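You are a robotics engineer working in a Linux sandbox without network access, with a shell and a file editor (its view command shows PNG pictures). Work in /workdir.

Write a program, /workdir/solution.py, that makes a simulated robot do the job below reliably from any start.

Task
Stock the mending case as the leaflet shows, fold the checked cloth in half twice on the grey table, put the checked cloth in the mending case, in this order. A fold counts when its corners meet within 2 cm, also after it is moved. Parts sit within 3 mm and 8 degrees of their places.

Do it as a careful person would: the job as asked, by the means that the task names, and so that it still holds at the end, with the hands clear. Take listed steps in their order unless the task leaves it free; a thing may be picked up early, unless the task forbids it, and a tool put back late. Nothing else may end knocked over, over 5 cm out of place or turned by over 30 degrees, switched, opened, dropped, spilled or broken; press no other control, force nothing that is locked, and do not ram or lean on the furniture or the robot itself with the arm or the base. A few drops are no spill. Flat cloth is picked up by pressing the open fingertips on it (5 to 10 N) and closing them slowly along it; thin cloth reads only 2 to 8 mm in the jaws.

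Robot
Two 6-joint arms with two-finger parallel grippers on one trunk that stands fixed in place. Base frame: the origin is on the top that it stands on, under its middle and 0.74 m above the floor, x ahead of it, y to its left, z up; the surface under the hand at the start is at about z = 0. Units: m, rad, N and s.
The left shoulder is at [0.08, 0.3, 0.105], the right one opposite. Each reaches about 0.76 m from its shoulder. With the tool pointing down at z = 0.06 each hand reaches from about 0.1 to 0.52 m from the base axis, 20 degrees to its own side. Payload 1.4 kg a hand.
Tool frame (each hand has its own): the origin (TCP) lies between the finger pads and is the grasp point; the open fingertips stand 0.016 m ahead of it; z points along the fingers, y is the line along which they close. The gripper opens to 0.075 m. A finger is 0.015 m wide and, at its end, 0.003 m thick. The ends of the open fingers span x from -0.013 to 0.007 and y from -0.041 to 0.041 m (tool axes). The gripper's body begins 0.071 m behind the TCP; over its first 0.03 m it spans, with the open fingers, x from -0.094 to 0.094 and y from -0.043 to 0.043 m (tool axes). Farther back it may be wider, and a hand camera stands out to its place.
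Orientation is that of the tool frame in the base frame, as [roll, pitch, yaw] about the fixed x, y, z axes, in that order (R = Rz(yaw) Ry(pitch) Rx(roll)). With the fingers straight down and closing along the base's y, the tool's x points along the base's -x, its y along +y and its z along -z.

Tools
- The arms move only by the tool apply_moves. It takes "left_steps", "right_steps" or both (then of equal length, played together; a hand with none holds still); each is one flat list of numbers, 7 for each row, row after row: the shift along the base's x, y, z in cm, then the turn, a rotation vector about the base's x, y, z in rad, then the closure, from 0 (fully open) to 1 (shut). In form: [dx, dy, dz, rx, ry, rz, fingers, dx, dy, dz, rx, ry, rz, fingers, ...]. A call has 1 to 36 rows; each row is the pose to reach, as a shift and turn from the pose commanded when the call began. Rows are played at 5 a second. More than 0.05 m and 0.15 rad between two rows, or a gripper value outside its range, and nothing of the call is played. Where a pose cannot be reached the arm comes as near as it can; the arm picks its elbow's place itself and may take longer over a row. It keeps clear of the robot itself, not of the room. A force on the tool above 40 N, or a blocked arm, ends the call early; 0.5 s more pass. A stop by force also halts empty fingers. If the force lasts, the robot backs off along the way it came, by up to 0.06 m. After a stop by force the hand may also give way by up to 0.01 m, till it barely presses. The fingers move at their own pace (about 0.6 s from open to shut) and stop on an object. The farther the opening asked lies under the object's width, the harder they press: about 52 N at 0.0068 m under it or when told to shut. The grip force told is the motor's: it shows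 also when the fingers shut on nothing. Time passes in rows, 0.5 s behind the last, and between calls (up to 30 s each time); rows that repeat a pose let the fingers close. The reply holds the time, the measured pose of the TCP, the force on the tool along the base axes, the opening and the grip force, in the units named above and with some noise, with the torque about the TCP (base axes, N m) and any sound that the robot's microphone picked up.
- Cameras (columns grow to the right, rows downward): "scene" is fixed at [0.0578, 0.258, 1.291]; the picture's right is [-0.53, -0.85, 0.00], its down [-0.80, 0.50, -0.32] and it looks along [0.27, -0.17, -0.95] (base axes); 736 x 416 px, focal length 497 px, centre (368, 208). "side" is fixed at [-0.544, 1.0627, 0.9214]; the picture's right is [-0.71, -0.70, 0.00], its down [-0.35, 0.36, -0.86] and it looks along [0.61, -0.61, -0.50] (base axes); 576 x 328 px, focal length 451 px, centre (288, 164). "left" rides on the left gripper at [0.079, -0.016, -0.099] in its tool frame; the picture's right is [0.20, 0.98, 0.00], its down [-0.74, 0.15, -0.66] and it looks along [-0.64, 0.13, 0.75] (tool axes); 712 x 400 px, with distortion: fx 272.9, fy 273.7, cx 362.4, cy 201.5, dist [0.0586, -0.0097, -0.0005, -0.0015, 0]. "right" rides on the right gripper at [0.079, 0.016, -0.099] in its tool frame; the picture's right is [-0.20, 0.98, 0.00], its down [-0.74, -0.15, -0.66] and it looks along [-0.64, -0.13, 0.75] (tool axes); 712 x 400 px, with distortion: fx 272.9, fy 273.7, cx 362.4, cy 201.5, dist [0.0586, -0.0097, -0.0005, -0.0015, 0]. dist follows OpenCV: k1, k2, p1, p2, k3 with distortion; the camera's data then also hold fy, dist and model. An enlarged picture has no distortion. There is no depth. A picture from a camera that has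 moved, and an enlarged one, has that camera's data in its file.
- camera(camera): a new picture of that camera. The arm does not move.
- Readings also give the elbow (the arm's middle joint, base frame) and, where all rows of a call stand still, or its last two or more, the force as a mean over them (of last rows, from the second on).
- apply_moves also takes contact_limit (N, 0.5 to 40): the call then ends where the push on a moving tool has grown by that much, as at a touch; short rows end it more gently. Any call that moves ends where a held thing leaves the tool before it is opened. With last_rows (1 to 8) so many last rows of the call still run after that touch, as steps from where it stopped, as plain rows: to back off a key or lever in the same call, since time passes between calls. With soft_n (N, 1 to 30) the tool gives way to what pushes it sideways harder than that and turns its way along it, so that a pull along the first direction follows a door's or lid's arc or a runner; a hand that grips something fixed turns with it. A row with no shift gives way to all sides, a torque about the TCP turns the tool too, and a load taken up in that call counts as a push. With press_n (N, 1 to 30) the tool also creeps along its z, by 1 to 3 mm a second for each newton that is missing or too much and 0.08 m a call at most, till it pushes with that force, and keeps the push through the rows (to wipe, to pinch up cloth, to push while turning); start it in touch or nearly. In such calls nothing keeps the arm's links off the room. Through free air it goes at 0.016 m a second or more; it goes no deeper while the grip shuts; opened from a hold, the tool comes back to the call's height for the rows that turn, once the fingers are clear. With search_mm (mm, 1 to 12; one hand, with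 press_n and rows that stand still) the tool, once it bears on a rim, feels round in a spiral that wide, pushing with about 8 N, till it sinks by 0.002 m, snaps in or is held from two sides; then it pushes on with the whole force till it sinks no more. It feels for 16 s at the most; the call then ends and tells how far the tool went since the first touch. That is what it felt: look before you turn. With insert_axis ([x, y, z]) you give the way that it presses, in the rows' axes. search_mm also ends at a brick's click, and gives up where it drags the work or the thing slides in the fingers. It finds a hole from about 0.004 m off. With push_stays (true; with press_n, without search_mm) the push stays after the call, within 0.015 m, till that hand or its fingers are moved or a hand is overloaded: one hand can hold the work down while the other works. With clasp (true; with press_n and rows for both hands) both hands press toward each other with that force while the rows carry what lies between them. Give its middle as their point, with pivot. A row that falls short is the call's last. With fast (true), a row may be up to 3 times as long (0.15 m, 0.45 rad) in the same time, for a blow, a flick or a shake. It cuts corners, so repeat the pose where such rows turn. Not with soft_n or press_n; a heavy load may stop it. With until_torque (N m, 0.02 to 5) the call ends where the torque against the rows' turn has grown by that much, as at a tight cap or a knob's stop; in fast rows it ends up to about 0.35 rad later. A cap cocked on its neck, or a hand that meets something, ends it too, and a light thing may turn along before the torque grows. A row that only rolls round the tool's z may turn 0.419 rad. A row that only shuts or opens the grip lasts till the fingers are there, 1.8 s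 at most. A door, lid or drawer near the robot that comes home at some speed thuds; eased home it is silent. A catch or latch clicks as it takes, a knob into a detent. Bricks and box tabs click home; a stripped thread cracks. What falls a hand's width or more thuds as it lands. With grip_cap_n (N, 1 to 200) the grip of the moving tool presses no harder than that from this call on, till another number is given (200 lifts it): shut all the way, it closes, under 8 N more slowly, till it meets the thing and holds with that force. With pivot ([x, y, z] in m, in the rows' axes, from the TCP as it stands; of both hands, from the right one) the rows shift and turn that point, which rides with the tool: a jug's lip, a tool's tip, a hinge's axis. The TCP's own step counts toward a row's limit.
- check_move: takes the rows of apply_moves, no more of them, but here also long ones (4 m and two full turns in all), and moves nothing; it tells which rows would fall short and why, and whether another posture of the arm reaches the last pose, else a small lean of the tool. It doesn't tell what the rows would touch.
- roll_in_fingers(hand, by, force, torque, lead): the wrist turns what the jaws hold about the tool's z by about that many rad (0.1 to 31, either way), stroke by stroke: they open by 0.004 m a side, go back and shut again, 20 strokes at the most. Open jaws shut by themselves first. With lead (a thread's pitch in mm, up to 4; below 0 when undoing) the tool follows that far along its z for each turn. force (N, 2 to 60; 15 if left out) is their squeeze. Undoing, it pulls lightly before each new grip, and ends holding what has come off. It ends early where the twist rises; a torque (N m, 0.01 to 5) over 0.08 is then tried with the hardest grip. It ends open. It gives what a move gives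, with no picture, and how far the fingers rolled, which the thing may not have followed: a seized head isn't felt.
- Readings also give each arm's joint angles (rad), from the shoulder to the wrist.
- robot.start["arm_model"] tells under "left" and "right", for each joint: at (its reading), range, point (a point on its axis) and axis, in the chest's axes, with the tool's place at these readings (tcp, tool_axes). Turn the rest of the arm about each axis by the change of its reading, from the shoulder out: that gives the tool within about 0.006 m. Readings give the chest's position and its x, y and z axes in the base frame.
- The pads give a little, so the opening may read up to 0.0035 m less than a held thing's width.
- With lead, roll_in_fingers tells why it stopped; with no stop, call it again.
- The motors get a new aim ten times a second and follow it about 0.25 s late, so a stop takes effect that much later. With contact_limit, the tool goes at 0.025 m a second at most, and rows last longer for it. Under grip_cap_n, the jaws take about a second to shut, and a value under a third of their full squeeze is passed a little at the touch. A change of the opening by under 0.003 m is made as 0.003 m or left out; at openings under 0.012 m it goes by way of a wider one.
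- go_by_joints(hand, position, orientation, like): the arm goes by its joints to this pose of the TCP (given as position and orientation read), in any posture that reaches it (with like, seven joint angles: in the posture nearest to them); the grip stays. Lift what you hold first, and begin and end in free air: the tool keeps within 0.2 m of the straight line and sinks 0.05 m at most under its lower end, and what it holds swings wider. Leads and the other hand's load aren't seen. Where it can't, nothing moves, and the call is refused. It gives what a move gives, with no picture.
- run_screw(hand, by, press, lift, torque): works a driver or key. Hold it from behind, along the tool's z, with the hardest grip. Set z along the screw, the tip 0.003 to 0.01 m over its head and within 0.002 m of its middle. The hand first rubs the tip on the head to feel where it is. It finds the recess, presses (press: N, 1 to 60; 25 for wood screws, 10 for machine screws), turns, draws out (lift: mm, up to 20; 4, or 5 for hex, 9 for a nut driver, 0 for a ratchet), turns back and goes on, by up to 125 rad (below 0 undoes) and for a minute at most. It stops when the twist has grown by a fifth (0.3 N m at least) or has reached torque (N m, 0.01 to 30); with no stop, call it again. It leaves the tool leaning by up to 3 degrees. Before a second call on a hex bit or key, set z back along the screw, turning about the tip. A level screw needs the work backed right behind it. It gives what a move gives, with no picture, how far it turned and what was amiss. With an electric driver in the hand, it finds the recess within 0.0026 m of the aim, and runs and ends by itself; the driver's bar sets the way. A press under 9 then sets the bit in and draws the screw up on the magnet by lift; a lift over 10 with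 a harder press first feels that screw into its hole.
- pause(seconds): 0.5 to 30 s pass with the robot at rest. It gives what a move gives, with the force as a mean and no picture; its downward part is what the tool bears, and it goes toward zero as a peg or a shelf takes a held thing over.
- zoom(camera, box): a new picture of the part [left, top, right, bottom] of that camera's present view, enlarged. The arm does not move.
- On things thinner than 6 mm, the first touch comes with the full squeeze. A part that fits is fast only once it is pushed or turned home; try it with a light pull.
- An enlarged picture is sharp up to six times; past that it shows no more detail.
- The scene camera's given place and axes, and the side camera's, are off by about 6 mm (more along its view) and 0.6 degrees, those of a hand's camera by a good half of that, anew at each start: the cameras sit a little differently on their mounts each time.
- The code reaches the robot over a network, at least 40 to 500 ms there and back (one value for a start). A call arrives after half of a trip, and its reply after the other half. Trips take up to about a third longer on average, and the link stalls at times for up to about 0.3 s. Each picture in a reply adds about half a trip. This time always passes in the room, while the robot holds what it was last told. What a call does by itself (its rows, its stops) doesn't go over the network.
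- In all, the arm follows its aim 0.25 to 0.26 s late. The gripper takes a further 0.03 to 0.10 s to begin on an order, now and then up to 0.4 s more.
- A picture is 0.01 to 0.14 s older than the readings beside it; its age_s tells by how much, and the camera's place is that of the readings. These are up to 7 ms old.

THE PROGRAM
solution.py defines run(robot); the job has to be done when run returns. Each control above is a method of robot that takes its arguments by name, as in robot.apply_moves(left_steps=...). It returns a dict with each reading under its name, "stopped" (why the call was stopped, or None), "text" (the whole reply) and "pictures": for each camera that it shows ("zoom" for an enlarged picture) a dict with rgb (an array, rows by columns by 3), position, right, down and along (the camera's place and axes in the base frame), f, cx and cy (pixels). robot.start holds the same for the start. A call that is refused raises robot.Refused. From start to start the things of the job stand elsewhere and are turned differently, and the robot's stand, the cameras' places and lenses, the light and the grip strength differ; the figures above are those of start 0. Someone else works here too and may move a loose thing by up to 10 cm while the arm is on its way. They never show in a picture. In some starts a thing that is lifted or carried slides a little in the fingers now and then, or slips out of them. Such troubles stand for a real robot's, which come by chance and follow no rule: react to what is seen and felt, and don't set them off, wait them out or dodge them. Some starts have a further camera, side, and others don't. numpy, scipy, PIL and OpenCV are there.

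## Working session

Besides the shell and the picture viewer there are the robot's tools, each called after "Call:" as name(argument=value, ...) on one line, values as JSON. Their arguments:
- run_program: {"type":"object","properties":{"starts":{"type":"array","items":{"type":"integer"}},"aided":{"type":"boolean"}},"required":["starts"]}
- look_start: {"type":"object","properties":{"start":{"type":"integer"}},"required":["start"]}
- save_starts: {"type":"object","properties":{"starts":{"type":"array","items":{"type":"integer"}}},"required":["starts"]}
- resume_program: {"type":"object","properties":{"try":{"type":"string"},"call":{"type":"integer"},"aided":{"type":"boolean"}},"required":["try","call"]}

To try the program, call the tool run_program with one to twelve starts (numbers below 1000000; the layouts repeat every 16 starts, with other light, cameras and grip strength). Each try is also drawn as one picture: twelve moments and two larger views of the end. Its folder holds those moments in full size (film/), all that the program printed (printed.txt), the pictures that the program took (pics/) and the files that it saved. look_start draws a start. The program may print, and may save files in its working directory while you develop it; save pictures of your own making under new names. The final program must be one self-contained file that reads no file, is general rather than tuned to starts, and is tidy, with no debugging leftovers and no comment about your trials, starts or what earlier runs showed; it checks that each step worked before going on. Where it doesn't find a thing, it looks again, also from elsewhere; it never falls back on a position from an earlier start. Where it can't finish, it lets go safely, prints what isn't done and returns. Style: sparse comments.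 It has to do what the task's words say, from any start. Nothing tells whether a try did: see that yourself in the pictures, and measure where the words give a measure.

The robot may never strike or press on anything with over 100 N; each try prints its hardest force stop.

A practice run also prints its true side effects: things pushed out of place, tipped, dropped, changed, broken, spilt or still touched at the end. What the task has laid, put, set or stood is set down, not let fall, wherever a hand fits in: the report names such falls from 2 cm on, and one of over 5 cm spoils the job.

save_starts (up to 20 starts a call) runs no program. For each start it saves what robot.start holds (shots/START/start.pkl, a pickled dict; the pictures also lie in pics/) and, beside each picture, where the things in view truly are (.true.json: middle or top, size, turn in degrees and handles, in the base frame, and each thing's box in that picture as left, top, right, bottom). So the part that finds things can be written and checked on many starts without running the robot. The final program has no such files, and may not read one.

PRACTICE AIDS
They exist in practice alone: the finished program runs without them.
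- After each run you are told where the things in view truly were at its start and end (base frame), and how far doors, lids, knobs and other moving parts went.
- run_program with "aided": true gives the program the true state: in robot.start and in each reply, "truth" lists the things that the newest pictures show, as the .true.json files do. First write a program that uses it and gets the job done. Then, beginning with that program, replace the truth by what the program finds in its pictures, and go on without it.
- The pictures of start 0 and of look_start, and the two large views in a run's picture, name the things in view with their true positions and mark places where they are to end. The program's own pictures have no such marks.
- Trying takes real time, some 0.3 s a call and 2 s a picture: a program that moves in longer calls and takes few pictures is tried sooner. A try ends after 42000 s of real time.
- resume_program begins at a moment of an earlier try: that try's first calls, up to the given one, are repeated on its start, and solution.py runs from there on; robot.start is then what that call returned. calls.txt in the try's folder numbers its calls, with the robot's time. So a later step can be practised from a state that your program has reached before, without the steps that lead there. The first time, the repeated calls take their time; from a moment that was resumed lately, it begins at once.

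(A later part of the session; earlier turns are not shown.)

View /workdir/v/a.png

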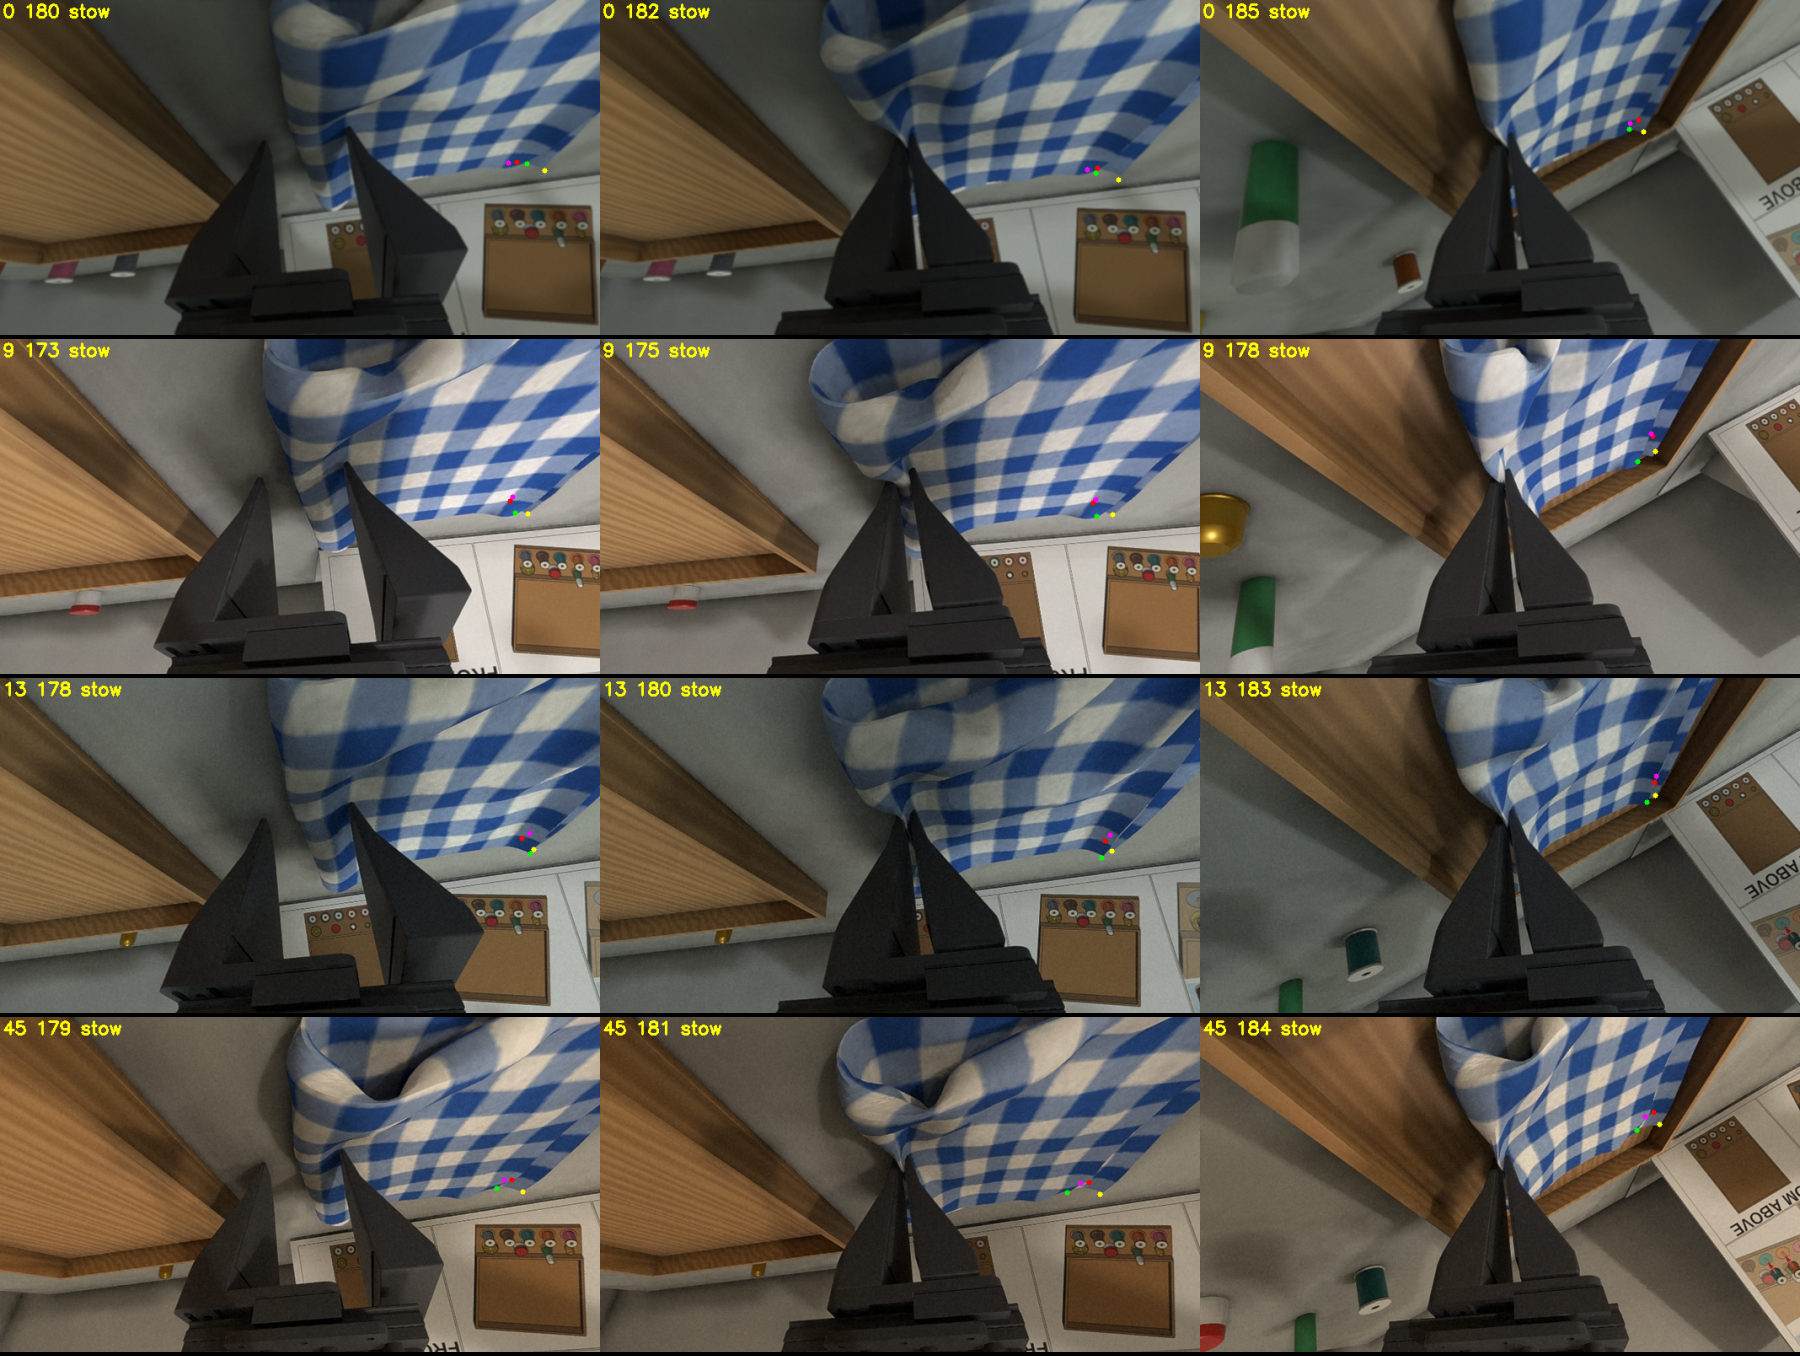

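```bash
cd /workdir && grep -h STATE runs/046_start*/log.txt | grep -E "fold2|slid|ready2" | awk '{printf "%s:%s ", $4,$1} END {print ""}'; ls -d runs/046*; cat ov.py; cat src/5_robot.py | sed -n '/^class Arm/,$p'
```

```text
ready2:108 fold2:160 slid:172 ready2:97 fold2:158 slid:170 ready2:108 fold2:159 slid:171 ready2:93 fold2:144 slid:156 ready2:97 fold2:148 slid:171 ready2:92 fold2:153 slid:165 
runs/046_start0
runs/046_start13
runs/046_start2
runs/046_start29
runs/046_start45
runs/046_start9
"""ov.py RUNGLOB cols expr [half]: top-down rectified scene views round the cloth"""
from devlib import *
ims=[]; half=float(sys.argv[4]) if sys.argv[4:] else .14
for d in sorted(glob.glob(f'/workdir/runs/{sys.argv[1]}'),key=lambda d:int(d.split('start')[1])):
    cnt={}; tcase=truecase(int(d.split('start')[1]))
    for m in runviews(d.split('/')[-1]):
        names=[w for w in m['who'] if not w.startswith('<')]; who=names[-1]; cam=m['camera']; k=cnt[who]=cnt.get(who,-1)+1; n=m['n']
        if eval(sys.argv[3]):
            c=[c for c in m['truth'] if 'own_corners' in c]; v=load(m)
            if not c: continue
            F=m['case']@inverse(tcase); mid=apply(F,c[0]['centre']); a=np.linspace(half,-half,300)
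            uv=v.project(flat(mid)+grid(a,a,[.003])).reshape(300,300,2).astype(np.float32); im=cv2.remap(bgr(v),uv-.5,None,cv2.INTER_LINEAR)
            for p,col in zip(apply(F,c[0]['own_corners']),((0,0,255),(0,255,0),(0,255,255),(255,0,255))): dots(im,((half-(p-mid)[1::-1])/2/half*299),col,2)
            cv2.putText(im,f"{d.split('start')[1]} {n} {who}",(3,14),0,.45,(0,255,255),1); ims.append(im)
mont(ims,'v/a.png',int(sys.argv[2]),300); print(len(ims))
class Arm:
    """One arm. Poses are true ones; only aim, the commanded pose, is in the motors' terms."""

    def __init__(self, rig, side):
        self.rig, self.room, self.side, self.root = rig, rig.room, side, ROOTS[side]
        self.camera = Camera(rig, side)
        self.take_reading()
        self.aim = self.read_pose
        self.mount = self.given_mount = inverse(self.aim) @ self.camera.frame
        self.offsets = np.zeros(6)
        self.opening = OPEN
        self.held = None
        self.mirror = np.array([1, 1 if side == 'right' else -1, 1, 1])

    def read(self, key):
        return np.array(self.rig.reading[f'{self.side}_{key}'], float)

    def take_reading(self):
        self.read_pose = pose(self.read('position'), Rotation.from_euler('xyz', self.read('orientation')).as_matrix())

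    def read_joints(self):
        return backward(ROOTS[self.side], self.read_pose)

    def true_joints(self, read_pose):
        joints = backward(ROOTS[self.side], read_pose) + self.offsets
        return joints + sag(joints)

    @property
    def joints(self):
        return self.true_joints(self.read_pose)

    @property
    def tool(self):
        return forward(self.root, self.joints)

    @property
    def goal(self):
        return forward(self.root, self.true_joints(self.aim))

    @property
    def gap(self):
        return float(self.read('finger_gap'))

    @property
    def other(self):
        return self.rig.left if self is self.rig.right else self.rig.right

    def outward(self, point):
        return unit(flat(point - place(self.root)))

    def reaches(self, tools, margin=.015):
        return in_range(backward(self.root, tools) - self.offsets, margin)

    def aim_for(self, tools):
        joints = backward(self.root, np.array(tools))
        return forward(ROOTS[self.side], joints - sag(joints - sag(joints)) - self.offsets)

    def look(self, points=None):
        fingers = [[[x, side * (self.gap / 2 + y), z] for x, z in FINGER for y in (0, finger_thickness(z))]
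                   for side in (1, -1)]
        body = grid([-.098, 0], [-.06, .06], [-.064, -.09])
        screens = [apply(inverse(self.mount), corners) for corners in (*fingers, body)]
        view, given = self.camera.take(self.tool @ self.mount, screens, points)
        self.read_pose = given @ inverse(self.given_mount)
        view.frame = self.tool @ self.mount
        keep(view, self.camera)  #D
        return view

    def bulk(self, joints):
        """Centres and radii of a few large balls that hold the whole arm."""
        sets = (*LINK_BALLS, BULK)
        centres = [apply(frame, balls[:, :3]) for frame, balls in zip(links(self.root, joints), sets)]
        return np.concatenate(centres, -2), np.vstack(sets)[:, 3]

    def apart(self, joints, other_joints):
        (mine, radii), (theirs, _) = self.bulk(joints), self.other.bulk(other_joints)
        return (norm(mine[..., None, :] - theirs[..., None, :, :]) - radii - radii[:, None]).min((-1, -2))

    def clearance(self, tools, gap=None, held=None, without=None, alone=False):
        """The least room round the arm at each tool pose; -1 where it is out of reach."""
        joints = backward(self.root, np.array(tools))
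        reached = in_range(joints - self.offsets)
        room = np.full(len(joints), -1.)
        if not reached.any():
            return room
        frames = links(self.root, joints[reached])
        hand = np.vstack([finger_balls(max(self.gap, self.opening) if gap is None else gap),
                          HAND_BALLS * self.mirror])
        if held is not None:
            hand = np.vstack([hand, held.balls()])
        sets = (*LINK_BALLS, hand)
        points = np.concatenate([apply(frame, balls[:, :3]) for frame, balls in zip(frames, sets)], 1)
        around = np.minimum(self.room.distance(points, without), points[..., 2] + .004) - np.vstack(sets)[:, 3]
        near = [around.min(1), self_clearance(self.side, joints[reached], hand)]
        if not alone:
            near.append(self.apart(joints[reached], self.other.joints))
        room[reached] = np.min(near, 0)
        return room

    def sweep(self, stops):
        """Closely spaced tool poses on a way through the stops along which the joints turn evenly."""
        way = [stops[:1]]
        for start, end in zip(stops, stops[1:]):
            first, last = backward(self.root, np.array([start, end]))
            count = int((abs(last - first) * [.4, .4, .4, .3, .2, .13]).sum() / .012) + 2
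            tools = forward(self.root, np.linspace(first, last, count))
            tools[:, 2, 3] = np.maximum(tools[:, 2, 3], np.linspace(start[2, 3], end[2, 3], count))
            way.append(tools[1:])
        return np.concatenate(way)

    def raised(self, tool, height):
        """A reachable pose above the tool, leaning out or drawn in where it has to be."""
        outward = self.outward(place(tool))
        choices = np.array([nudged(tool, np.r_[height * Z - pull * outward, lean * np.cross(outward, Z)])
                            for pull in (0, .02, .05, .1) for lean in (0, .15, .3, .5, .8)])
        return next(iter(choices[self.reaches(choices, .03)]), tool)

    def ways(self, start, end):
        yield [start, end]
        for height in (.05, .07, .09, .11, .13, .16, .2):
            yield [start, *(self.raised(tool, max(height - tool[2, 3], 0)) for tool in (start, end)), end]
        ends = backward(self.root, np.array([start, end]))
        for spread in np.linspace(.1, .7, 120):
            first, last = forward(self.root, ends + self.rig.random.normal(0, spread, (2, 6)) * [1, 1, 1, 1, .3, 1])
            yield [start, self.raised(first, .04), self.raised(last, .04), end]

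    def travel(self, end, margin=.014):
        """Go to a pose through free air."""
        start = self.tool
        at_ends = np.maximum(self.clearance([start, end], held=self.held), [-.06, -.01]) - .002
        for stops in self.ways(start, end):
            if (self.clearance(stops[1:], held=self.held) < min(0, *at_ends)).any():
                continue
            way = self.sweep(stops)
            gone = np.r_[0, np.cumsum(norm(np.diff(place(way), axis=0)))]
            needed = np.minimum(margin, np.minimum(at_ends[0] + .15 * gone, at_ends[1] + .15 * (gone[-1] - gone)))
            if (self.clearance(way, held=self.held) >= needed)[gone > .004].all() and self.allows(paced(way)):
                return self.follow(paced(way))
        raise Trouble(f'the {self.side} arm has no free way')

    def allows(self, tools, opening=None):
        """Whether the robot's own check passes these rows."""
        tools = np.array(tools)[np.unique(np.linspace(0, len(tools) - 1, 30).astype(int))]
        steps = self.steps(self.aim_for(tools), np.full(len(tools), self.opening if opening is None else opening))
        text = self.rig.call('check_move', **steps)['text']
        dev('check', text[:200], level=1 if 'fall short' in text else 3)  #D
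        return 'fall short' not in text

    def steps(self, aims, openings):
        turns = rotvec(aims @ inverse(self.aim))
        for last, turn in zip(turns, turns[1:]):
            if norm(turn - last) > PI:
                turn -= 2 * PI * unit(turn)
        rows = np.c_[100 * (place(aims) - place(self.aim)), turns, np.clip(1 - openings / OPEN, 0, 1)]
        return {f'{self.side}_steps': rows.ravel().tolist()}

    def follow(self, tools, openings=None, **options):
        return self.rig.play({self: (tools, openings)}, **options)

    def glide(self, end, step=.015, **options):
        return self.follow(line(self.goal, end, step) + [end], **options)

    def withdraw(self, distance=.055):
        """Draw the hand back along its fingers, or lift it where that is out of reach."""
        end = backed(self.goal, distance)
        self.glide(end if self.reaches(end, 0) else self.raised(self.goal, distance), .01)

    def quiver(self, tools, strengths):
        """Follow the poses with a small shake of all joints, which cancels their friction."""
        shake = np.outer(strengths * (-1) ** np.arange(len(tools)), QUIVER)
        self.follow([*forward(self.root, backward(self.root, np.array(tools)) + shake), tools[-1], tools[-1]])

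    def settle(self, end, step=.015):
        way = line(self.goal, end, step)
        self.quiver(way + [end] * 8, np.r_[np.zeros(len(way)), np.linspace(1.9, .5, 8)])

    def pressing(self, tool, force):
        """The pose to command so that the soft joints press the fingertips down with this force."""
        joints = backward(self.root, tool)
        levers = (tip(forward(self.root, joints + 1e-4 * np.eye(6))) - tip(tool))[:, 2] / 1e-4
        return forward(self.root, joints - force * levers / STIFFNESS)

    def leaning(self, tools):
        """The poses, smoothly leant outward about the fingertips where they are out of reach."""
        leans, rows = np.arange(0, 1.2, .03), np.arange(len(tools))
        axes = np.cross(self.outward(tip(np.array(tools))), Z)
        needed = np.array([leans[self.reaches(swung(tool, np.outer(leans, axis)), .04).argmax()]
                           for tool, axis in zip(tools, axes)])
        needed = (needed - .05 * abs(rows[:, None] - rows)).max(1)
        return [swung(tool, lean * axis) for tool, lean, axis in zip(tools, needed, axes)]

    def set_opening(self, opening, rows=2, **options):
        start = min(self.gap, OPEN) if self.opening < self.gap - .002 else self.opening
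        openings = np.r_[np.linspace(start, opening, rows + 1)[1:], opening, opening]
        return self.follow([self.goal] * len(openings), openings, **options)

    def retake_aim(self):
        """Command the present pose anew: pressing and stops leave the commanded one uncertain."""
        self.aim = self.read_pose
        with suppress(Trouble):
            self.rig.call('go_by_joints', hand=self.side, position=self.read('position').tolist(),
                          orientation=self.read('orientation').tolist(), like=self.read('joint angles').tolist())

    def viewpoints(self, target, distances, count=400, margin=.02):
        """Free tool poses from which the camera has the target in front of the fingers."""
        draw = self.rig.random.uniform
        yaw = heading(self.outward(target)) + draw(-1.9, 1.9, count) * draw(.2, 1, count)
        tilts = rot(draw(-.4, .4, (count, 3)) * [1, 1, 0])
        matrices = tilts @ hand_down(yaw, draw(-.35, .35, count))
        sight = place(self.mount) + np.outer(draw(*distances, count), self.mount[:3, :3] @ unit(Z - .33 * Y))
        tools = pose(target - (matrices @ sight[..., None])[..., 0], matrices)
        return tools[self.clearance(tools, held=self.held) > margin]

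    def sees(self, tools, points):
        """Which points the camera has in view, beside the fingers, at each tool pose."""
        shares = self.camera.pixels(apply(inverse(tools @ self.mount), points)) / self.camera.size
        across, down = abs(shares[..., 0] - .5), shares[..., 1]
        return (across < .45) & (down > .06) & (down < .38 + across)

    def effort(self, tools):
        return abs(backward(self.root, tools) - self.joints) @ [1, 1, .7, .5, .5, .3]

    def go_to_any(self, tools):
        for tool in tools[:8]:
            with suppress(Trouble):
                return self.travel(tool)
        raise Trouble(f'the {self.side} arm cannot get there')

    def stand_aside(self, points):
        """Leave the scene camera's sight of the points, and the room above them."""
        joints = np.array([[swing, *posture, 0, 0] for swing in span(1.8, .15) for posture in
                           ((-.5, .15, -.6), (-.9, .35, -.45), (-.3, -.3, -.7), (.1, .1, -.9))])
        tools = np.concatenate([[self.tool], forward(self.root, joints)])
        tools = tools[self.clearance(tools, held=self.held) > .03]
        eyes = place(self.rig.scene.frame), points.mean(0) + 9 * Z
        hidden = [sum(screened(points, eye, centres, radii + spare).mean() for eye, spare in zip(eyes, (.015, .08)))
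                  for centres, radii in map(self.bulk, backward(self.root, tools))]
        tools = tools[np.argsort(np.array(hidden) + .002 * self.effort(tools))]
        if len(tools) and self.effort(tools[0]) > .01:
            self.go_to_any(tools)

    def calibrate(self, sightings):
        """Fit joint offsets, camera mount and root to pairs of joint readings and camera frames."""
        readings, cameras = map(np.array, zip(*sightings))
        doubt = np.r_[[.04] * 6, [.004] * 3, [.006] * 3, .02, .02, .005, .012, .012, 1e-4]

        def model(unknown):
            return unknown[:6], nudged(self.given_mount, unknown[6:12]), nudged(ROOTS[self.side], unknown[12:])

        def misses(shares):
            offsets, mount, root = model(shares * doubt)
            miss = backward(root, cameras @ inverse(mount)) - readings - offsets - sag(readings + offsets)
            miss = np.nan_to_num(miss / PLAY, nan=50)
            return np.r_[(miss / (1 + (norm(miss)[:, None] / 6) ** 2) ** .4).ravel(), shares]
        fit = least_squares(misses, np.zeros(18))
        self.offsets, self.mount, self.root = model(fit.x * doubt)
        dev('calibrated', self.side, fit.x * doubt * 1000, 'rms', np.sqrt((fit.fun[:-18].reshape(-1, 6) ** 2).mean(0)) * PLAY * 1000, level=1 if len(sightings) > 8 else 2)  #D


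def paced(way, step=.035, turn=.12):
    """Rows along closely spaced poses, slow at both ends."""
    strides = np.maximum(norm(np.diff(place(way), axis=0)) / step, norm(rotvec(way[1:] @ inverse(way[:-1]))) / turn)
    gone = np.r_[0, np.cumsum(strides + 1e-9)]
    count = int(gone[-1]) + 4
    speeds = np.minimum(np.minimum(np.arange(count) + 1, count - np.arange(count)), 4)
    marks = np.interp(np.cumsum(speeds) / speeds.sum() * gone[-1], gone, np.arange(len(way)))
    places = np.array([np.interp(marks, np.arange(len(way)), axis) for axis in place(way).T]).T
    turns = Slerp(np.arange(len(way)), Rotation.from_matrix(way[:, :3, :3]))(marks)
    return [*pose(places, turns.as_matrix()), way[-1]]


class Rig:
    """The robot with its arms and cameras."""

    def __init__(self, robot):
        self.robot, self.reading, self.room = robot, robot.start, Room()
        self.random = np.random.default_rng(0)
        self.scene = Camera(self, 'scene')
        self.left, self.right = self.arms = Arm(self, 'left'), Arm(self, 'right')

    def call(self, control, **arguments):
        try:
            reply = getattr(self.robot, control)(**arguments)
        except self.robot.Refused as refusal:
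            dev('REFUSED', control, str(refusal))  #D
            raise Trouble(f'the robot refused {control}: {refusal}') from None
        if 'right_position' in reply:
            self.reading = reply
            for arm in self.arms:
                arm.take_reading()
        note_call(self, control, arguments, reply)  #D
        return reply

    def play(self, plans, **options):
        """Play poses and openings, given for each arm that moves. Returns whether a touch ended them."""
        rows = {}
        for arm, (tools, openings) in plans.items():
            if np.isnan(backward(arm.root, np.array(tools))).any():
                raise Trouble(f'the {arm.side} arm is too short')
            dev_room(arm, tools)  #D
            rows[arm] = arm.aim_for(tools), np.broadcast_to(arm.opening if openings is None else openings, len(tools))
        count = len(tools)
        for some in np.array_split(np.arange(count), -(-count // 24)):
            steps = {}
            for arm, (aims, openings) in rows.items():
                steps.update(arm.steps(aims[some], openings[some]))
            reply = self.call('apply_moves', **steps, **options)
            short = 'out of reach' in reply['text']
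            for arm, (aims, openings) in rows.items():
                arm.aim, arm.opening = aims[some[-1]], openings[some[-1]]
                if reply['stopped'] or short and norm(place(arm.aim) - place(arm.read_pose)) > .015:
                    arm.aim = arm.read_pose
                    if 'contact_limit' not in options:
                        raise Stopped(reply['stopped'] or f'the {arm.side} arm fell short')
            if reply['stopped']:
                return True
        return False

    def carry(self, ways, step=.012, opening=None):
        """Move the hands in step through their lists of poses."""
        rows = {arm: [arm.goal] for arm in ways}
        for stops in zip(*ways.values()):
            count = max(len(line(rows[arm][-1], stop, step, .07)) for arm, stop in zip(ways, stops))
            for arm, stop in zip(ways, stops):
                rows[arm] += line(rows[arm][-1], stop, 1, PI, count)
        self.play({arm: (arm.leaning(tools[1:] + tools[-1:]), opening) for arm, tools in rows.items()})

    def look(self, points=None):
        """A view from the scene camera with the arms masked out."""
        screens = [ring(centre, radius, 10)[0] for arm in self.arms for centres, radii in [arm.bulk(arm.joints)]
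                   for centre, radius in zip(apply(inverse(self.scene.frame), centres), radii)]
        view, _ = self.scene.take(self.scene.frame, screens, points)
        keep(view, self.scene)  #D
        return view


def varied(arm, tools, seen):
    """The tool poses, first those whose posture differs most from the postures seen."""
    joints = backward(arm.root, tools)
    novelty = np.min([norm((joints - old) * [1.5, 1.5, 1, 1, 1.5, .45]) for old in seen], 0)
    return tools[np.argsort(.12 * arm.effort(tools) - novelty)]


def calibrate_on_case(arm, centre):
    """Calibrate an arm on views of the case, taken from all over the area round centre."""
    case, draw = arm.room.case, arm.rig.random.uniform
    board = apply(case, grid([0, .06], [-.1, 0, .1], [BOARD]))
    sightings, postures = [], []
    arm.set_opening(.015)
    for _ in range(22):
        places = centre + draw([-.15, -.18, .125 if len(sightings) < 3 else .105], [.15, .18, .19], (2500, 3))
        yaws = heading(board.mean(0) + .1 * arm.outward(centre) - places) + draw(-2, 2, 2500)
        tools = pose(places, rot(draw(-.4, .4, (2500, 3)) * [1, 1, 0]) @ hand_down(yaws, draw(-.3, .7, 2500)))
        tools = tools[arm.sees(tools, board).all(1)]
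        tools = tools[arm.clearance(tools) > .035]
        arm.go_to_any(varied(arm, tools, postures) if postures else tools[np.argsort(arm.effort(tools))])
        postures.append(arm.joints)
        view = arm.look(apply(case, rectangle(-.05, .3, .14, 0)) if len(sightings) > 2 else None)
        camera = fit_case(view, spot_case(view, case) if len(sightings) < 5 else case, .008)
        if camera is not None:
            sightings.append((arm.read_joints(), case @ camera))
            arm.calibrate(sightings)
        if len(sightings) == 11:
            break
    if len(sightings) < 5:
        raise Trouble(f'the {arm.side} hand does not see the case well enough')


def learn_room(rig):
    """Find table, leaflet and case, and calibrate the scene camera and both arms on the case."""
    room = rig.room

    def find_furniture(view):
        (room.table, _), (leaflet, merit) = find_table(view), find_leaflet(view)
        room.leaflet = leaflet if merit > .35 else None
        dev('table', place(room.table), 'leaflet', place(leaflet), merit)  #D

    find_furniture(rig.look())
    for sideways in (-.25, 0, -.45, .25):
        area = grid(np.linspace(.18, .55, 8), sideways + span(.24, .04), [0])
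        for arm in rig.arms:
            arm.stand_aside(area)
        overview = rig.look()
        room.case = find_case(overview)
        if room.case is not None:
            break
    else:
        raise Trouble('the mending case was not found')
    from_scene = fit_case(rig.look(apply(room.case, rectangle(-.05, .32, .14, 0))), room.case, .006)
    if from_scene is not None:
        seen = rig.scene.frame @ inverse(from_scene)
        room.case = pose(place(room.case), rot(heading(seen[:3, 0]) * Z))
        overview.frame = rig.scene.frame = room.case @ from_scene
    find_furniture(overview)
    calibrate_on_case(rig.left, apply(room.case, [.06, .34, 0]))
    rig.left.stand_aside(grid(np.linspace(.1, .55, 8), np.linspace(-.4, .35, 12), [0]))
    calibrate_on_case(rig.right, apply(room.case, [.07, -.05, 0]))
```

```bash
cd /workdir && ls runs/044_start45 | head -20; for d in runs/044_start* runs/045_start*; do echo "== $d"; ./lg ${d#runs/} | sed -n '/STATE ready1/,/STATE fold1/p' | grep -E "now (down|open|str)" | cut -c1-120; done; grep -A6 -m1 "now down" runs/044_start45/log.txt | cut -c1-160
```

```text
== runs/044_start0
61 128s now down 409,375,1 403,43,1 390,45,12 391,369,11 | 393,355,8 391,59,10
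63 130s now open 410,375,1 403,43,1 397,44,5 397,369,11 | 394,356,8 391,59,10
== runs/044_start13
59 106s now down 404,285,1 420,-46,1 401,-45,8 391,280,12 | 391,266,9 400,-29,9
61 108s now open 404,285,1 420,-46,1 408,-45,13 397,280,11 | 391,268,8 401,-30,9
== runs/044_start2
55 94s now down 394,250,1 420,-81,1 401,-81,5 384,241,13 | 384,231,10 402,-63,7
57 95s now open 394,250,1 419,-80,1 404,-80,10 390,240,14 | 385,230,10 404,-63,7
== runs/044_start29
55 96s now down 396,298,1 413,-34,1 397,-36,9 383,292,15 | 387,280,10 397,-19,9
57 97s now open 396,298,1 413,-34,1 406,-34,13 388,290,16 | 386,279,8 399,-18,9
== runs/044_start6
66 104s now down 406,372,1 410,38,2 398,40,15 394,363,9 | 395,352,8 398,56,11
68 105s now open 406,372,1 411,38,1 406,38,3 400,362,8 | 395,352,8 398,56,11
== runs/044_start9
54 104s now down 401,261,1 399,-72,1 389,-69,12 384,258,12 | 382,247,8 390,-54,10
56 106s now open 400,261,1 399,-71,1 397,-69,9 388,255,14 | 382,247,7 391,-53,10
== runs/045_start0
60 126s now down 439,359,2 429,31,2 400,33,12 403,359,10 | 405,343,6 401,46,9
62 129s now open 441,358,1 429,31,2 407,33,5 411,359,7 | 406,343,6 401,47,10
== runs/045_start13
58 104s now down 444,278,1 439,-55,1 413,-55,9 409,272,8 | 409,259,6 412,-39,9
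60 105s now open 445,278,1 438,-55,1 423,-54,4 418,272,4 | 410,259,5 414,-37,10
== runs/045_start2
54 94s now down 433,251,1 443,-83,2 418,-82,7 398,243,13 | 399,233,9 419,-65,8
56 95s now open 433,251,1 443,-83,2 426,-81,3 409,245,4 | 399,233,9 422,-64,8
== runs/045_start29
54 94s now down 436,296,1 443,-38,2 417,-38,8 402,288,12 | 405,277,7 417,-21,8
56 95s now open 436,296,1 443,-38,2 426,-37,4 412,288,4 | 405,277,7 418,-21,8
== runs/045_start45
58 100s now down 443,281,1 438,-52,1 412,-49,9 407,276,9 | 408,264,7 412,-33,8
60 102s now open 443,281,1 438,-52,1 420,-50,3 415,276,3 | 408,264,6 412,-33,8
== runs/045_start9
53 103s now down 449,260,1 438,-74,2 413,-70,9 414,257,9 | 412,245,5 414,-55,8
55 105s now open 450,260,1 438,-73,2 419,-69,6 421,257,4 | 412,245,5 414,-55,8ls: cannot access 'runs/044_start45': No such file or directory
grep: runs/044_start45/log.txt: No such file or directory
```

```bash
cd /workdir && for d in runs/046_start*; do ./lg ${d#runs/} | sed -n '/STATE ready1/,/STATE fold1/p' | grep -E "aim_at|found|now aimed|now down" | cut -d' ' -f3- | cut -c1-120; done; ./cg2 046 ready2 "found|now aimed" 
```

```text
corner l aim_at_other_end 0:-1,-0,1
corner r aim_at_other_end 1:-0,1,2
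found [0.436 0.3629 0. ] [0.4293 0.0326 0. ]
now aimed 435,363,1 429,34,2 366,35,69 358,360,62 | 360,346,61 366,51,66
now down 440,365,1 429,34,2 405,34,14 406,359,10 | 408,345,8 405,50,12
corner l aim_at_other_end 0:3,-4,1
corner r aim_at_other_end 1:-1,-1,2
found [0.4258 0.2863 0. ] [0.4378 -0.0501 0. ]
now aimed 429,282,1 437,-51,2 363,-61,63 360,266,64 | 360,253,62 362,-46,63
now down 438,283,1 435,-50,2 414,-46,8 402,279,10 | 401,264,7 411,-30,9
corner l aim_at_other_end 0:3,-2,1
corner r aim_at_other_end 1:-5,-3,2
found [0.4288 0.2527 0. ] [0.4502 -0.0797 0. ]
now aimed 432,251,1 445,-83,2 360,-97,61 359,229,64 | 359,217,60 362,-80,63
now down 440,252,1 443,-82,2 422,-78,5 405,245,11 | 405,232,8 423,-62,7
corner l aim_at_other_end 0:-0,-3,1
corner r aim_at_other_end 1:-0,1,2
found [0.4303 0.2982 0. ] [0.445 -0.0375 0. ]
now aimed 430,295,1 445,-37,2 363,-53,63 358,274,65 | 360,263,62 363,-36,64
now down 438,295,1 443,-38,2 420,-37,10 402,287,12 | 406,276,8 419,-20,11
corner l aim_at_other_end 0:2,-3,1
corner r aim_at_other_end 1:-1,1,1
found [0.4291 0.2883 0. ] [0.4404 -0.0487 0. ]
now aimed 431,285,1 440,-48,1 363,-61,64 360,265,63 | 361,253,61 362,-45,64
now down 438,285,1 439,-48,2 417,-45,11 403,278,10 | 404,266,8 416,-29,11
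corner l aim_at_other_end 0:4,-4,1
corner r aim_at_other_end 1:-1,1,2
found [0.425 0.2675 0. ] [0.4417 -0.0692 0. ]
now aimed 429,264,1 441,-68,2 361,-81,64 362,247,64 | 361,236,61 362,-66,62
now down 436,265,1 439,-69,2 417,-66,10 402,258,11 | 401,247,8 417,-51,8
== 0
found [0.2638 0.269] [0.251 0.1009]
now aimed 260,265,1 338,232,51 338,233,51 270,251,3 | 340,223,54 341,118,47
== 2
found [0.2331 0.1099] [0.2583 -0.0505]
now aimed 234,106,1 342,98,48 342,101,53 241,86,3 | 338,83,52 342,-5,53
== 9
found [0.2423 0.1149] [0.2713 -0.0533]
now aimed 243,110,1 343,122,50 342,126,50 251,93,4 | 338,107,52 339,5,49
== 13
found [0.2393 0.1332] [0.2636 -0.016]
now aimed 239,131,1 345,140,46 347,144,48 246,111,3 | 340,122,52 341,30,49
== 29
found [0.2517 0.1761] [0.2643 0.0121]
now aimed 248,173,1 341,148,54 340,147,53 261,160,3 | 340,135,53 340,37,48
== 45
found [0.2419 0.1458] [0.2615 -0.0165]
now aimed 241,144,1 340,139,51 340,142,52 253,132,3 | 339,124,53 340,29,48
```

```bash
cd /workdir && python3 ov.py "046_start*" 6 "who=='survey' and names[-2] in ('fold','run') and n>120" .12
```

```text
13
```

View /workdir/v/a.png

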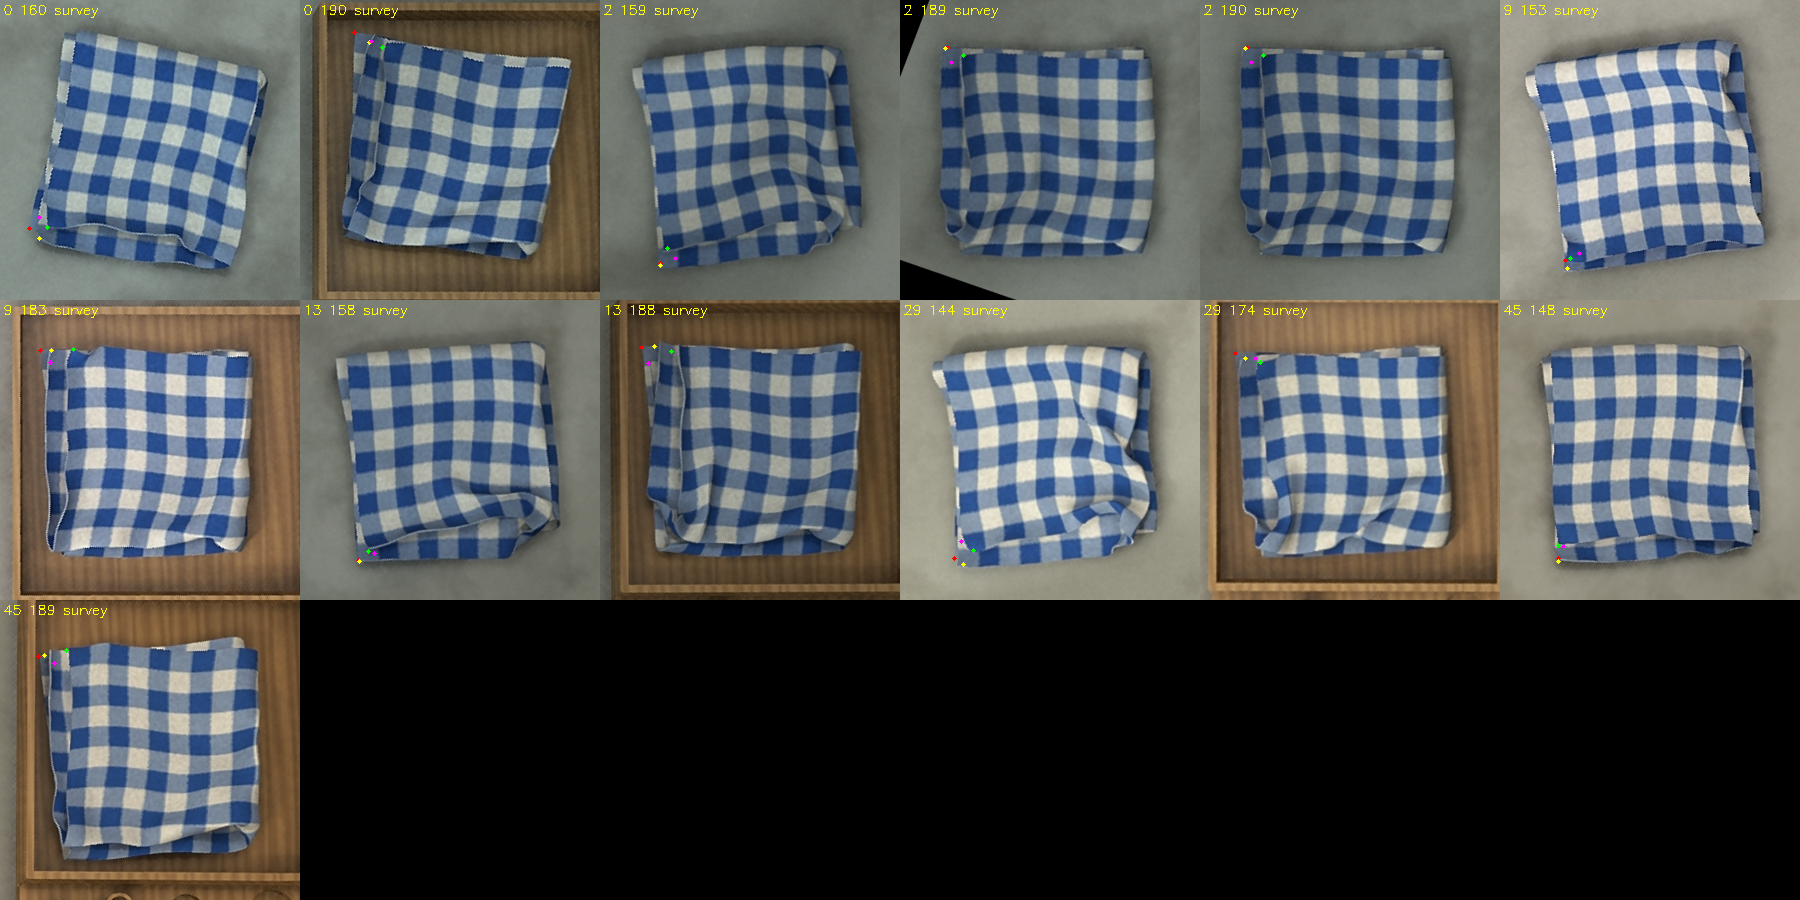

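```bash
cd /workdir && cat ed.py build.py && cat src/1_geometry.py | sed -n '1,200p'
```

```text
def sub(f,a,b,n=1):
    p='/workdir/src/'+f; s=open(p).read(); assert s.count(a)>=1,(f,a[:60]); assert n==0 or s.count(a)==n,(f,a[:60],s.count(a)); open(p,'w').write(s.replace(a,b))
def between(f,a,b,new):
    """replace from a up to (not including) b; b=None: to the end"""
    p='/workdir/src/'+f; s=open(p).read(); assert s.count(a)==1,(f,a,s.count(a)); i=s.index(a); j=len(s) if b is None else s.index(b,i+1); open(p,'w').write(s[:i]+new+s[j:])
"""build.py final | build.py [main.py [state.pkl]]"""
import glob,sys,re,base64,zlib
src=''.join(open(f).read() for f in sorted(glob.glob('/workdir/src/[0-9]*.py')))
if sys.argv[1:]==['final']:
    src=''.join(l for l in src.splitlines(True) if not l.rstrip().endswith('#D'))
else:
    src+=open('/workdir/src/dev_hooks.py').read()
    for f in sys.argv[1:]:
        if f.endswith('.pkl'): src+=f"\nimport base64,zlib\nSTATE=zlib.decompress(base64.b64decode({base64.b64encode(zlib.compress(open(f,'rb').read()))!r}))\n"
        else: src+='\n'+open(f).read()
compile(src,'solution.py','exec')
open('/workdir/solution.py','w').write(src); print(src.count('\n'),'lines')
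"""Stock the mending case, fold the checked cloth twice and lay it in the case."""
from contextlib import suppress
from functools import cached_property, partial
from itertools import product

import cv2
import numpy as np
from scipy.optimize import least_squares, linear_sum_assignment
from scipy.spatial.transform import Rotation, Slerp

PI = np.pi
X, Y, Z = np.eye(3)


class Trouble(Exception):
    """A step did not work."""


class Stopped(Trouble):
    """The robot broke off a move."""


# ---------------------------------------------------------------- geometry

def norm(v):
    return np.linalg.norm(v, axis=-1)


def unit(v):
    return v / np.maximum(norm(v), 1e-9)[..., None]


def rot(vector):
    return Rotation.from_rotvec(vector).as_matrix()


def rotvec(matrix):
    return Rotation.from_matrix(matrix[..., :3, :3]).as_rotvec()


def pose(position, matrix=np.eye(3)):
    position = np.asarray(position, float)
    frame = np.zeros(np.broadcast_shapes(position.shape[:-1], matrix.shape[:-2]) + (4, 4))
    frame[..., :3, :3], frame[..., :3, 3], frame[..., 3, 3] = matrix[..., :3, :3], position, 1
    return frame


def place(frame):
    return frame[..., :3, 3]


def apply(frame, points):
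    points = np.asarray(points, float)
    if frame.ndim == 2:
        return points @ frame[:3, :3].T + place(frame)
    return points @ frame[:, :3, :3].swapaxes(1, 2) + place(frame)[:, None]


def inverse(frame):
    return np.linalg.inv(frame)


def shifted(frame, by):
    return pose(by) @ frame


def backed(tools, distance):
    return tools @ pose(-distance * Z)


def nudged(frame, change):
    return pose(place(frame) + change[:3], rot(change[3:6]) @ frame[:3, :3])


def flat(v):
    return v * [1, 1, 0]


def heading(v):
    return np.arctan2(v[..., 1], v[..., 0])


def grid(*axes):
    return np.stack(np.meshgrid(*axes, indexing='ij'), -1).reshape(-1, len(axes)).astype(float)


def span(reach, step):
    return np.arange(-round(reach / step), round(reach / step) + 1) * step


def line(start, end, step=.02, turn=.1, rows=1):
    """Poses on the straight way from start (left out) to end."""
    change = np.r_[place(end) - place(start), rotvec(end @ inverse(start))]
    rows = int(np.ceil(max(norm(change[:3]) / step, norm(change[3:]) / turn, rows)))
    return [nudged(start, change * (i + 1) / rows) for i in range(rows)]


# -------------------------------------------------------------- kinematics

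ROOTS = {'left': pose([.06, .3, .105]), 'right': pose([.06, -.3, .105])}
DOWN = np.diag([-1., 1., -1.])
WRIST = np.array([-.044, 0, -.1663])
CAMERA = pose([.078, .017, -.0997], rot([-.5154, -.632, 1.6906]))
TIP = .016
OPEN = .075
LOWER = np.array([-2.583, -1.536, -1.536, -3.107, -1.536, -2.059])
UPPER = np.array([2.583, 2.059, 1.483, -.035, 1.536, 2.059])


def hand_down(yaw, lean=0.):
    """Fingers down, camera looking along yaw; a positive lean points them ahead."""
    return rot(np.multiply.outer(yaw, Z)) @ rot(-np.multiply.outer(lean, Y)) @ DOWN


def tip(tools):
    return place(tools) + TIP * tools[..., :3, 2]


def at_tip(points, matrices):
    return backed(pose(points, matrices), TIP)


def swung(tool, turns):
    """The tool turned about its fingertips."""
    return at_tip(tip(tool), rot(turns) @ tool[:3, :3])


def links(root, joints):
    """Frames of upper arm, forearm, wrist and tool for rows of joint angles."""
    def turn(i, axis):
        return rot(np.multiply.outer(joints[..., i], axis))
    upper = root @ pose(0 * Z, turn(0, Z)) @ pose([.02, 0, 0], turn(1, Y))
    fore = upper @ pose([0, 0, .264], turn(2, Y))
    wrist = fore @ pose([.245, 0, .06], turn(3, Y))
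    tool = wrist @ pose([0, 0, -.074], turn(4, -X) @ turn(5, -Z) @ DOWN) @ pose(-WRIST)
    return upper, fore, wrist, tool


def forward(root, joints):
    return links(root, joints)[3]


def backward(root, tool):
    """Joint angles for tool poses; NaN where the arm is too short."""
    tool = inverse(root) @ tool
    wrist = place(tool) + tool[..., :3, :3] @ WRIST
    swing = heading(wrist)
    rest = rot(-np.multiply.outer(swing, Z)) @ tool[..., :3, :3] @ DOWN
    pitch = np.arctan2(rest[..., 0, 2], rest[..., 2, 2])
    bend = np.arcsin(np.clip(rest[..., 1, 2], -1, 1))
    roll = -np.arctan2(rest[..., 1, 0], rest[..., 1, 1])
    out = norm(flat(wrist)) - .02 + .074 * np.sin(pitch)
    up = wrist[..., 2] + .074 * np.cos(pitch)
    fore = np.hypot(.245, .06)
    cosine = (out ** 2 + up ** 2 - .264 ** 2 - fore ** 2) / (2 * .264 * fore)
    fold = np.where(abs(cosine) < 1, np.arccos(np.clip(cosine, -1, 1)), np.nan)
    shoulder = np.arctan2(out, up) - np.arctan2(fore * np.sin(fold), .264 + fore * np.cos(fold))
    elbow = fold - np.arctan2(.245, .06)
    return np.stack([swing, shoulder, elbow, pitch - shoulder - elbow, bend, roll], -1)


def sag(joints):
    """How far the joints give under the arm's weight, unseen by the motors."""
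    upper, fore, hand = np.cumsum(joints[..., 1:4], -1).T
    wrist = -1.42 * np.sin(hand)
    elbow = wrist + 1.28 * np.sin(fore) + 4.38 * np.cos(fore)
    return np.array([elbow + 7.44 * np.sin(upper), elbow, wrist]).T * [.0008, .0008, .009] @ np.eye(6)[1:4]


def in_range(joints, margin=.015):
    bent = joints[..., 2] > -1.15 + 2 * margin
    return ((joints > LOWER + margin) & (joints < UPPER - margin)).all(-1) & bent


def finger_thickness(z):
    return np.interp(z, [-.055, -.014, TIP], [.028, .007, .003])


FINGER = np.array([[.007, -.066], [.007, TIP], [-.005, TIP], [-.049, -.027], [-.097, -.049],
                   [-.097, -.066]])


def finger_balls(gap):
    """Balls (x, y, z, radius) along the rims of both fingers, in the tool frame."""
    rim = np.vstack([np.linspace(a, b, int(norm(b - a) / .007) + 1, endpoint=False)
                     for a, b in zip(FINGER[:-1], FINGER[1:])])
    inset = np.c_[np.clip(rim[:, 0], -.094, .0055), np.minimum(rim[:, 1], TIP - .0015)]
    return np.array([[x, side * (gap / 2 + y), z, .0015] for x, z in inset for side in (1, -1)
                     for y in (.0015, finger_thickness(z) - .0015)])


HAND_BALLS = np.vstack([
    grid(np.linspace(-.083, -.005, 4), np.linspace(-.038, .038, 4), [-.079], [.015]),
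    grid([-.044], [0], [-.11, -.14, -.166], [.036]),
    grid(np.linspace(0, .065, 6), [.013], [-.112], [.008]),
    [[.091, .019, -.111, .019]]])
LINK_BALLS = (grid([0], [0], np.linspace(0, .264, 9), [.042]),
              np.linspace([0, 0, .03, .05], [.245, 0, .06, .04], 7),
              np.array([[.045, 0, -.074, .042], [.07, 0, -.074, .032], [.035, 0, -.03, .035]]))
```

```bash
cd /workdir
cat > e.py <<'E'
from ed import *
between('7_cloth.py',"        opening, depth = .045, T['depth']","        arm.withdraw()",'''        opening, depth = T['depth'] + .015, T['depth']

        def tool(frame, inward, height, gap=.01):
            """The pose with the inner fingertip at this place and the outer one a cloth's thickness lower."""
            turn = rot(-T['step'] / (gap + .003) * Y)
            tools = frame @ at_tip([inward, T['lateral'], height] - gap / 2 * turn @ X, turn @ hand_down(-PI / 2, np.arange(0, .7, .05)))
            return tools[arm.reaches(tools, .08).argmax()]

        arm.set_opening(opening)
        arm.travel(tool(edge, depth, .05, opening))
        arm.settle(tool(edge, depth, .02, opening))
        arm.follow([arm.pressing(tool(edge, depth, height, opening), force)
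                    for height, force in ((.014, 0), (.008, 0), (.004, 2), (.004, 5), (.004, T['force']), (.004, T['force']))])
        arm.look(); dev_cloth('beside'); dev('tip', apply(inverse(edge), tip(arm.tool)) * 1000)  #D
        squeeze(rig, {arm: lambda gap: arm.pressing(tool(edge, depth, .004, gap), T['force'])}, opening)
        arm.look(); dev_cloth('shut'); dev('GAP', arm.gap * 1000, apply(inverse(edge), tip(arm.tool)) * 1000)  #D
        rig.carry({arm: [tool(edge, depth - .015, .04), *(tool(tray, inward + depth - length / 2, height) for inward, height in
                                                         ((.19, .05), (.12, .05), (.03, .035), (0, .018)))]})
        arm.look(); dev_cloth('laid'); dev('GAP', arm.gap * 1000)  #D
        arm.follow([shifted(arm.goal, [0, gap / 2, gap / 4]) for gap in (.012, .02, .03)], [.012, .02, .03])
''')
sub('7_cloth.py',"depth=.028, stretch=0.)","depth=.028, stretch=0., step=.004, lateral=0., force=9)")
E
python3 e.py; cat > x/c11.py <<'E'

def run(robot):
  try:
    f,rig=resume(robot); T.update(room=1); f.stow(); f.survey()
  except Exception as e: dev('CRASH',repr(e),[(x.name,x.lineno) for x in traceback.extract_tb(e.__traceback__)])
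E
cat bx.py mock.py
```

```text
"""bx.py main.py... : build with start ids and saved calibrations"""
import sys,glob,pickle,subprocess,base64,zlib
ids={}
for f in glob.glob('shots/*/start.pkl'):
    p=pickle.load(open(f,'rb'))['pictures']['scene']; ids[round(p['f']+1000*p['position'][0]+777*p['position'][2],2)]=int(f.split('/')[1])
rigs={int(f.split('/')[1][:-4]):base64.b64encode(zlib.compress(open(f,'rb').read())) for f in glob.glob('rigs/*.pkl')}
open('x/_ids.py','w').write(f'''import base64,zlib
IDS={ids!r}
RIGS={rigs!r}
def start_id(robot):
    p=robot.start['pictures']['scene']; return IDS.get(round(p['f']+1000*p['position'][0]+777*p['position'][2],2))
def ready(robot):
    n=start_id(robot)
    if n in RIGS:
        rig=load_state(zlib.decompress(base64.b64decode(RIGS[n]))); rig.robot=robot; rig.reading=robot.start
        for a in rig.arms: a.take_reading(); a.aim=a.read_pose; a.opening=OPEN; a.retake_aim()
    else:
        rig=Rig(robot); learn_room(rig); save_state(rig,rig,'rig')
    return n,rig
''')
subprocess.run(['python3','build.py','x/_ids.py']+sys.argv[1:])
"""mock.py starts...: dry-run the built solution.py's cloth main with ideal kinematics and vision"""
import sys,pickle,os,types,numpy as np
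src=open('/workdir/solution.py').read()
for n in map(int,sys.argv[1:]):
    M=types.ModuleType('sol'); sys.modules['sol']=M; G=M.__dict__; exec(compile(src,'solution.py','exec'),G)
    start=pickle.load(open(f'/workdir/shots/{n}/start.pkl','rb')); os.makedirs('/tmp/mock',exist_ok=True); os.chdir('/tmp/mock')
    R=G['Rotation']; pose=G['pose']
    class Robot:
        class Refused(Exception): pass
        def __init__(s):
            s.start=start; s.r={k:v for k,v in start.items() if k!='pictures'}; s.r['text']=''; s.r['stopped']=None
        def apply_moves(s,**k):
            for h in ('left','right'):
                if h+'_steps' in k:
                    rows=np.array(k[h+'_steps']).reshape(-1,7); d=np.diff(np.vstack([np.zeros(7),rows]),axis=0)
                    assert len(rows)<=36 and np.isfinite(rows).all()
                    if np.linalg.norm(d[:,:3],axis=1).max()>5 or np.linalg.norm(d[:,3:6],axis=1).max()>.15: raise s.Refused('row too long')
                    l=rows[-1]; s.r[h+'_position']=np.array(s.r[h+'_position'])+l[:3]/100
                    s.r[h+'_orientation']=(R.from_rotvec(l[3:6])*R.from_euler('xyz',s.r[h+'_orientation'])).as_euler('xyz'); s.r[h+'_finger_gap']=max(.075*(1-l[6]),.003)
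            s.r['clock']+=len(rows)/5+.8; return dict(s.r)
        def check_move(s,**k): return dict(text='')
        def pause(s,**k): return dict(s.r)
        def camera(s,**k): return dict(s.r)
        def go_by_joints(s,**k): return dict(s.r)
    G['Arm'].look=lambda s,p=None:None; G['Rig'].look=lambda s,p=None:None
    G['find_corner']=lambda v,g,*a,**k:g; G['dev_now']=lambda *a:None; G['save_state']=lambda *a:None; G['true_corners']=lambda r:None
    def fs(views,room):
        f=sys._getframe(1).f_locals['self']
        return f.sheet or G['Sheet'](pose(G['apply'](room.case,[.1,.36,0]),G['rot'](.2*G['Z'])),[.34,.34],.93)
    G['find_sheet']=fs; G['cloth_evidence']=lambda v,p:np.ones(len(p))
    for f in ('left_behind',): G[f]=lambda *a:False
    G['run'](Robot()); print('==',n); os.system("grep -v '^[0-9]* [0-9]*s    ' log.txt | grep -E 'TIGHT|CRASH|slide|END|TROUBLE' | cut -c1-210")
```

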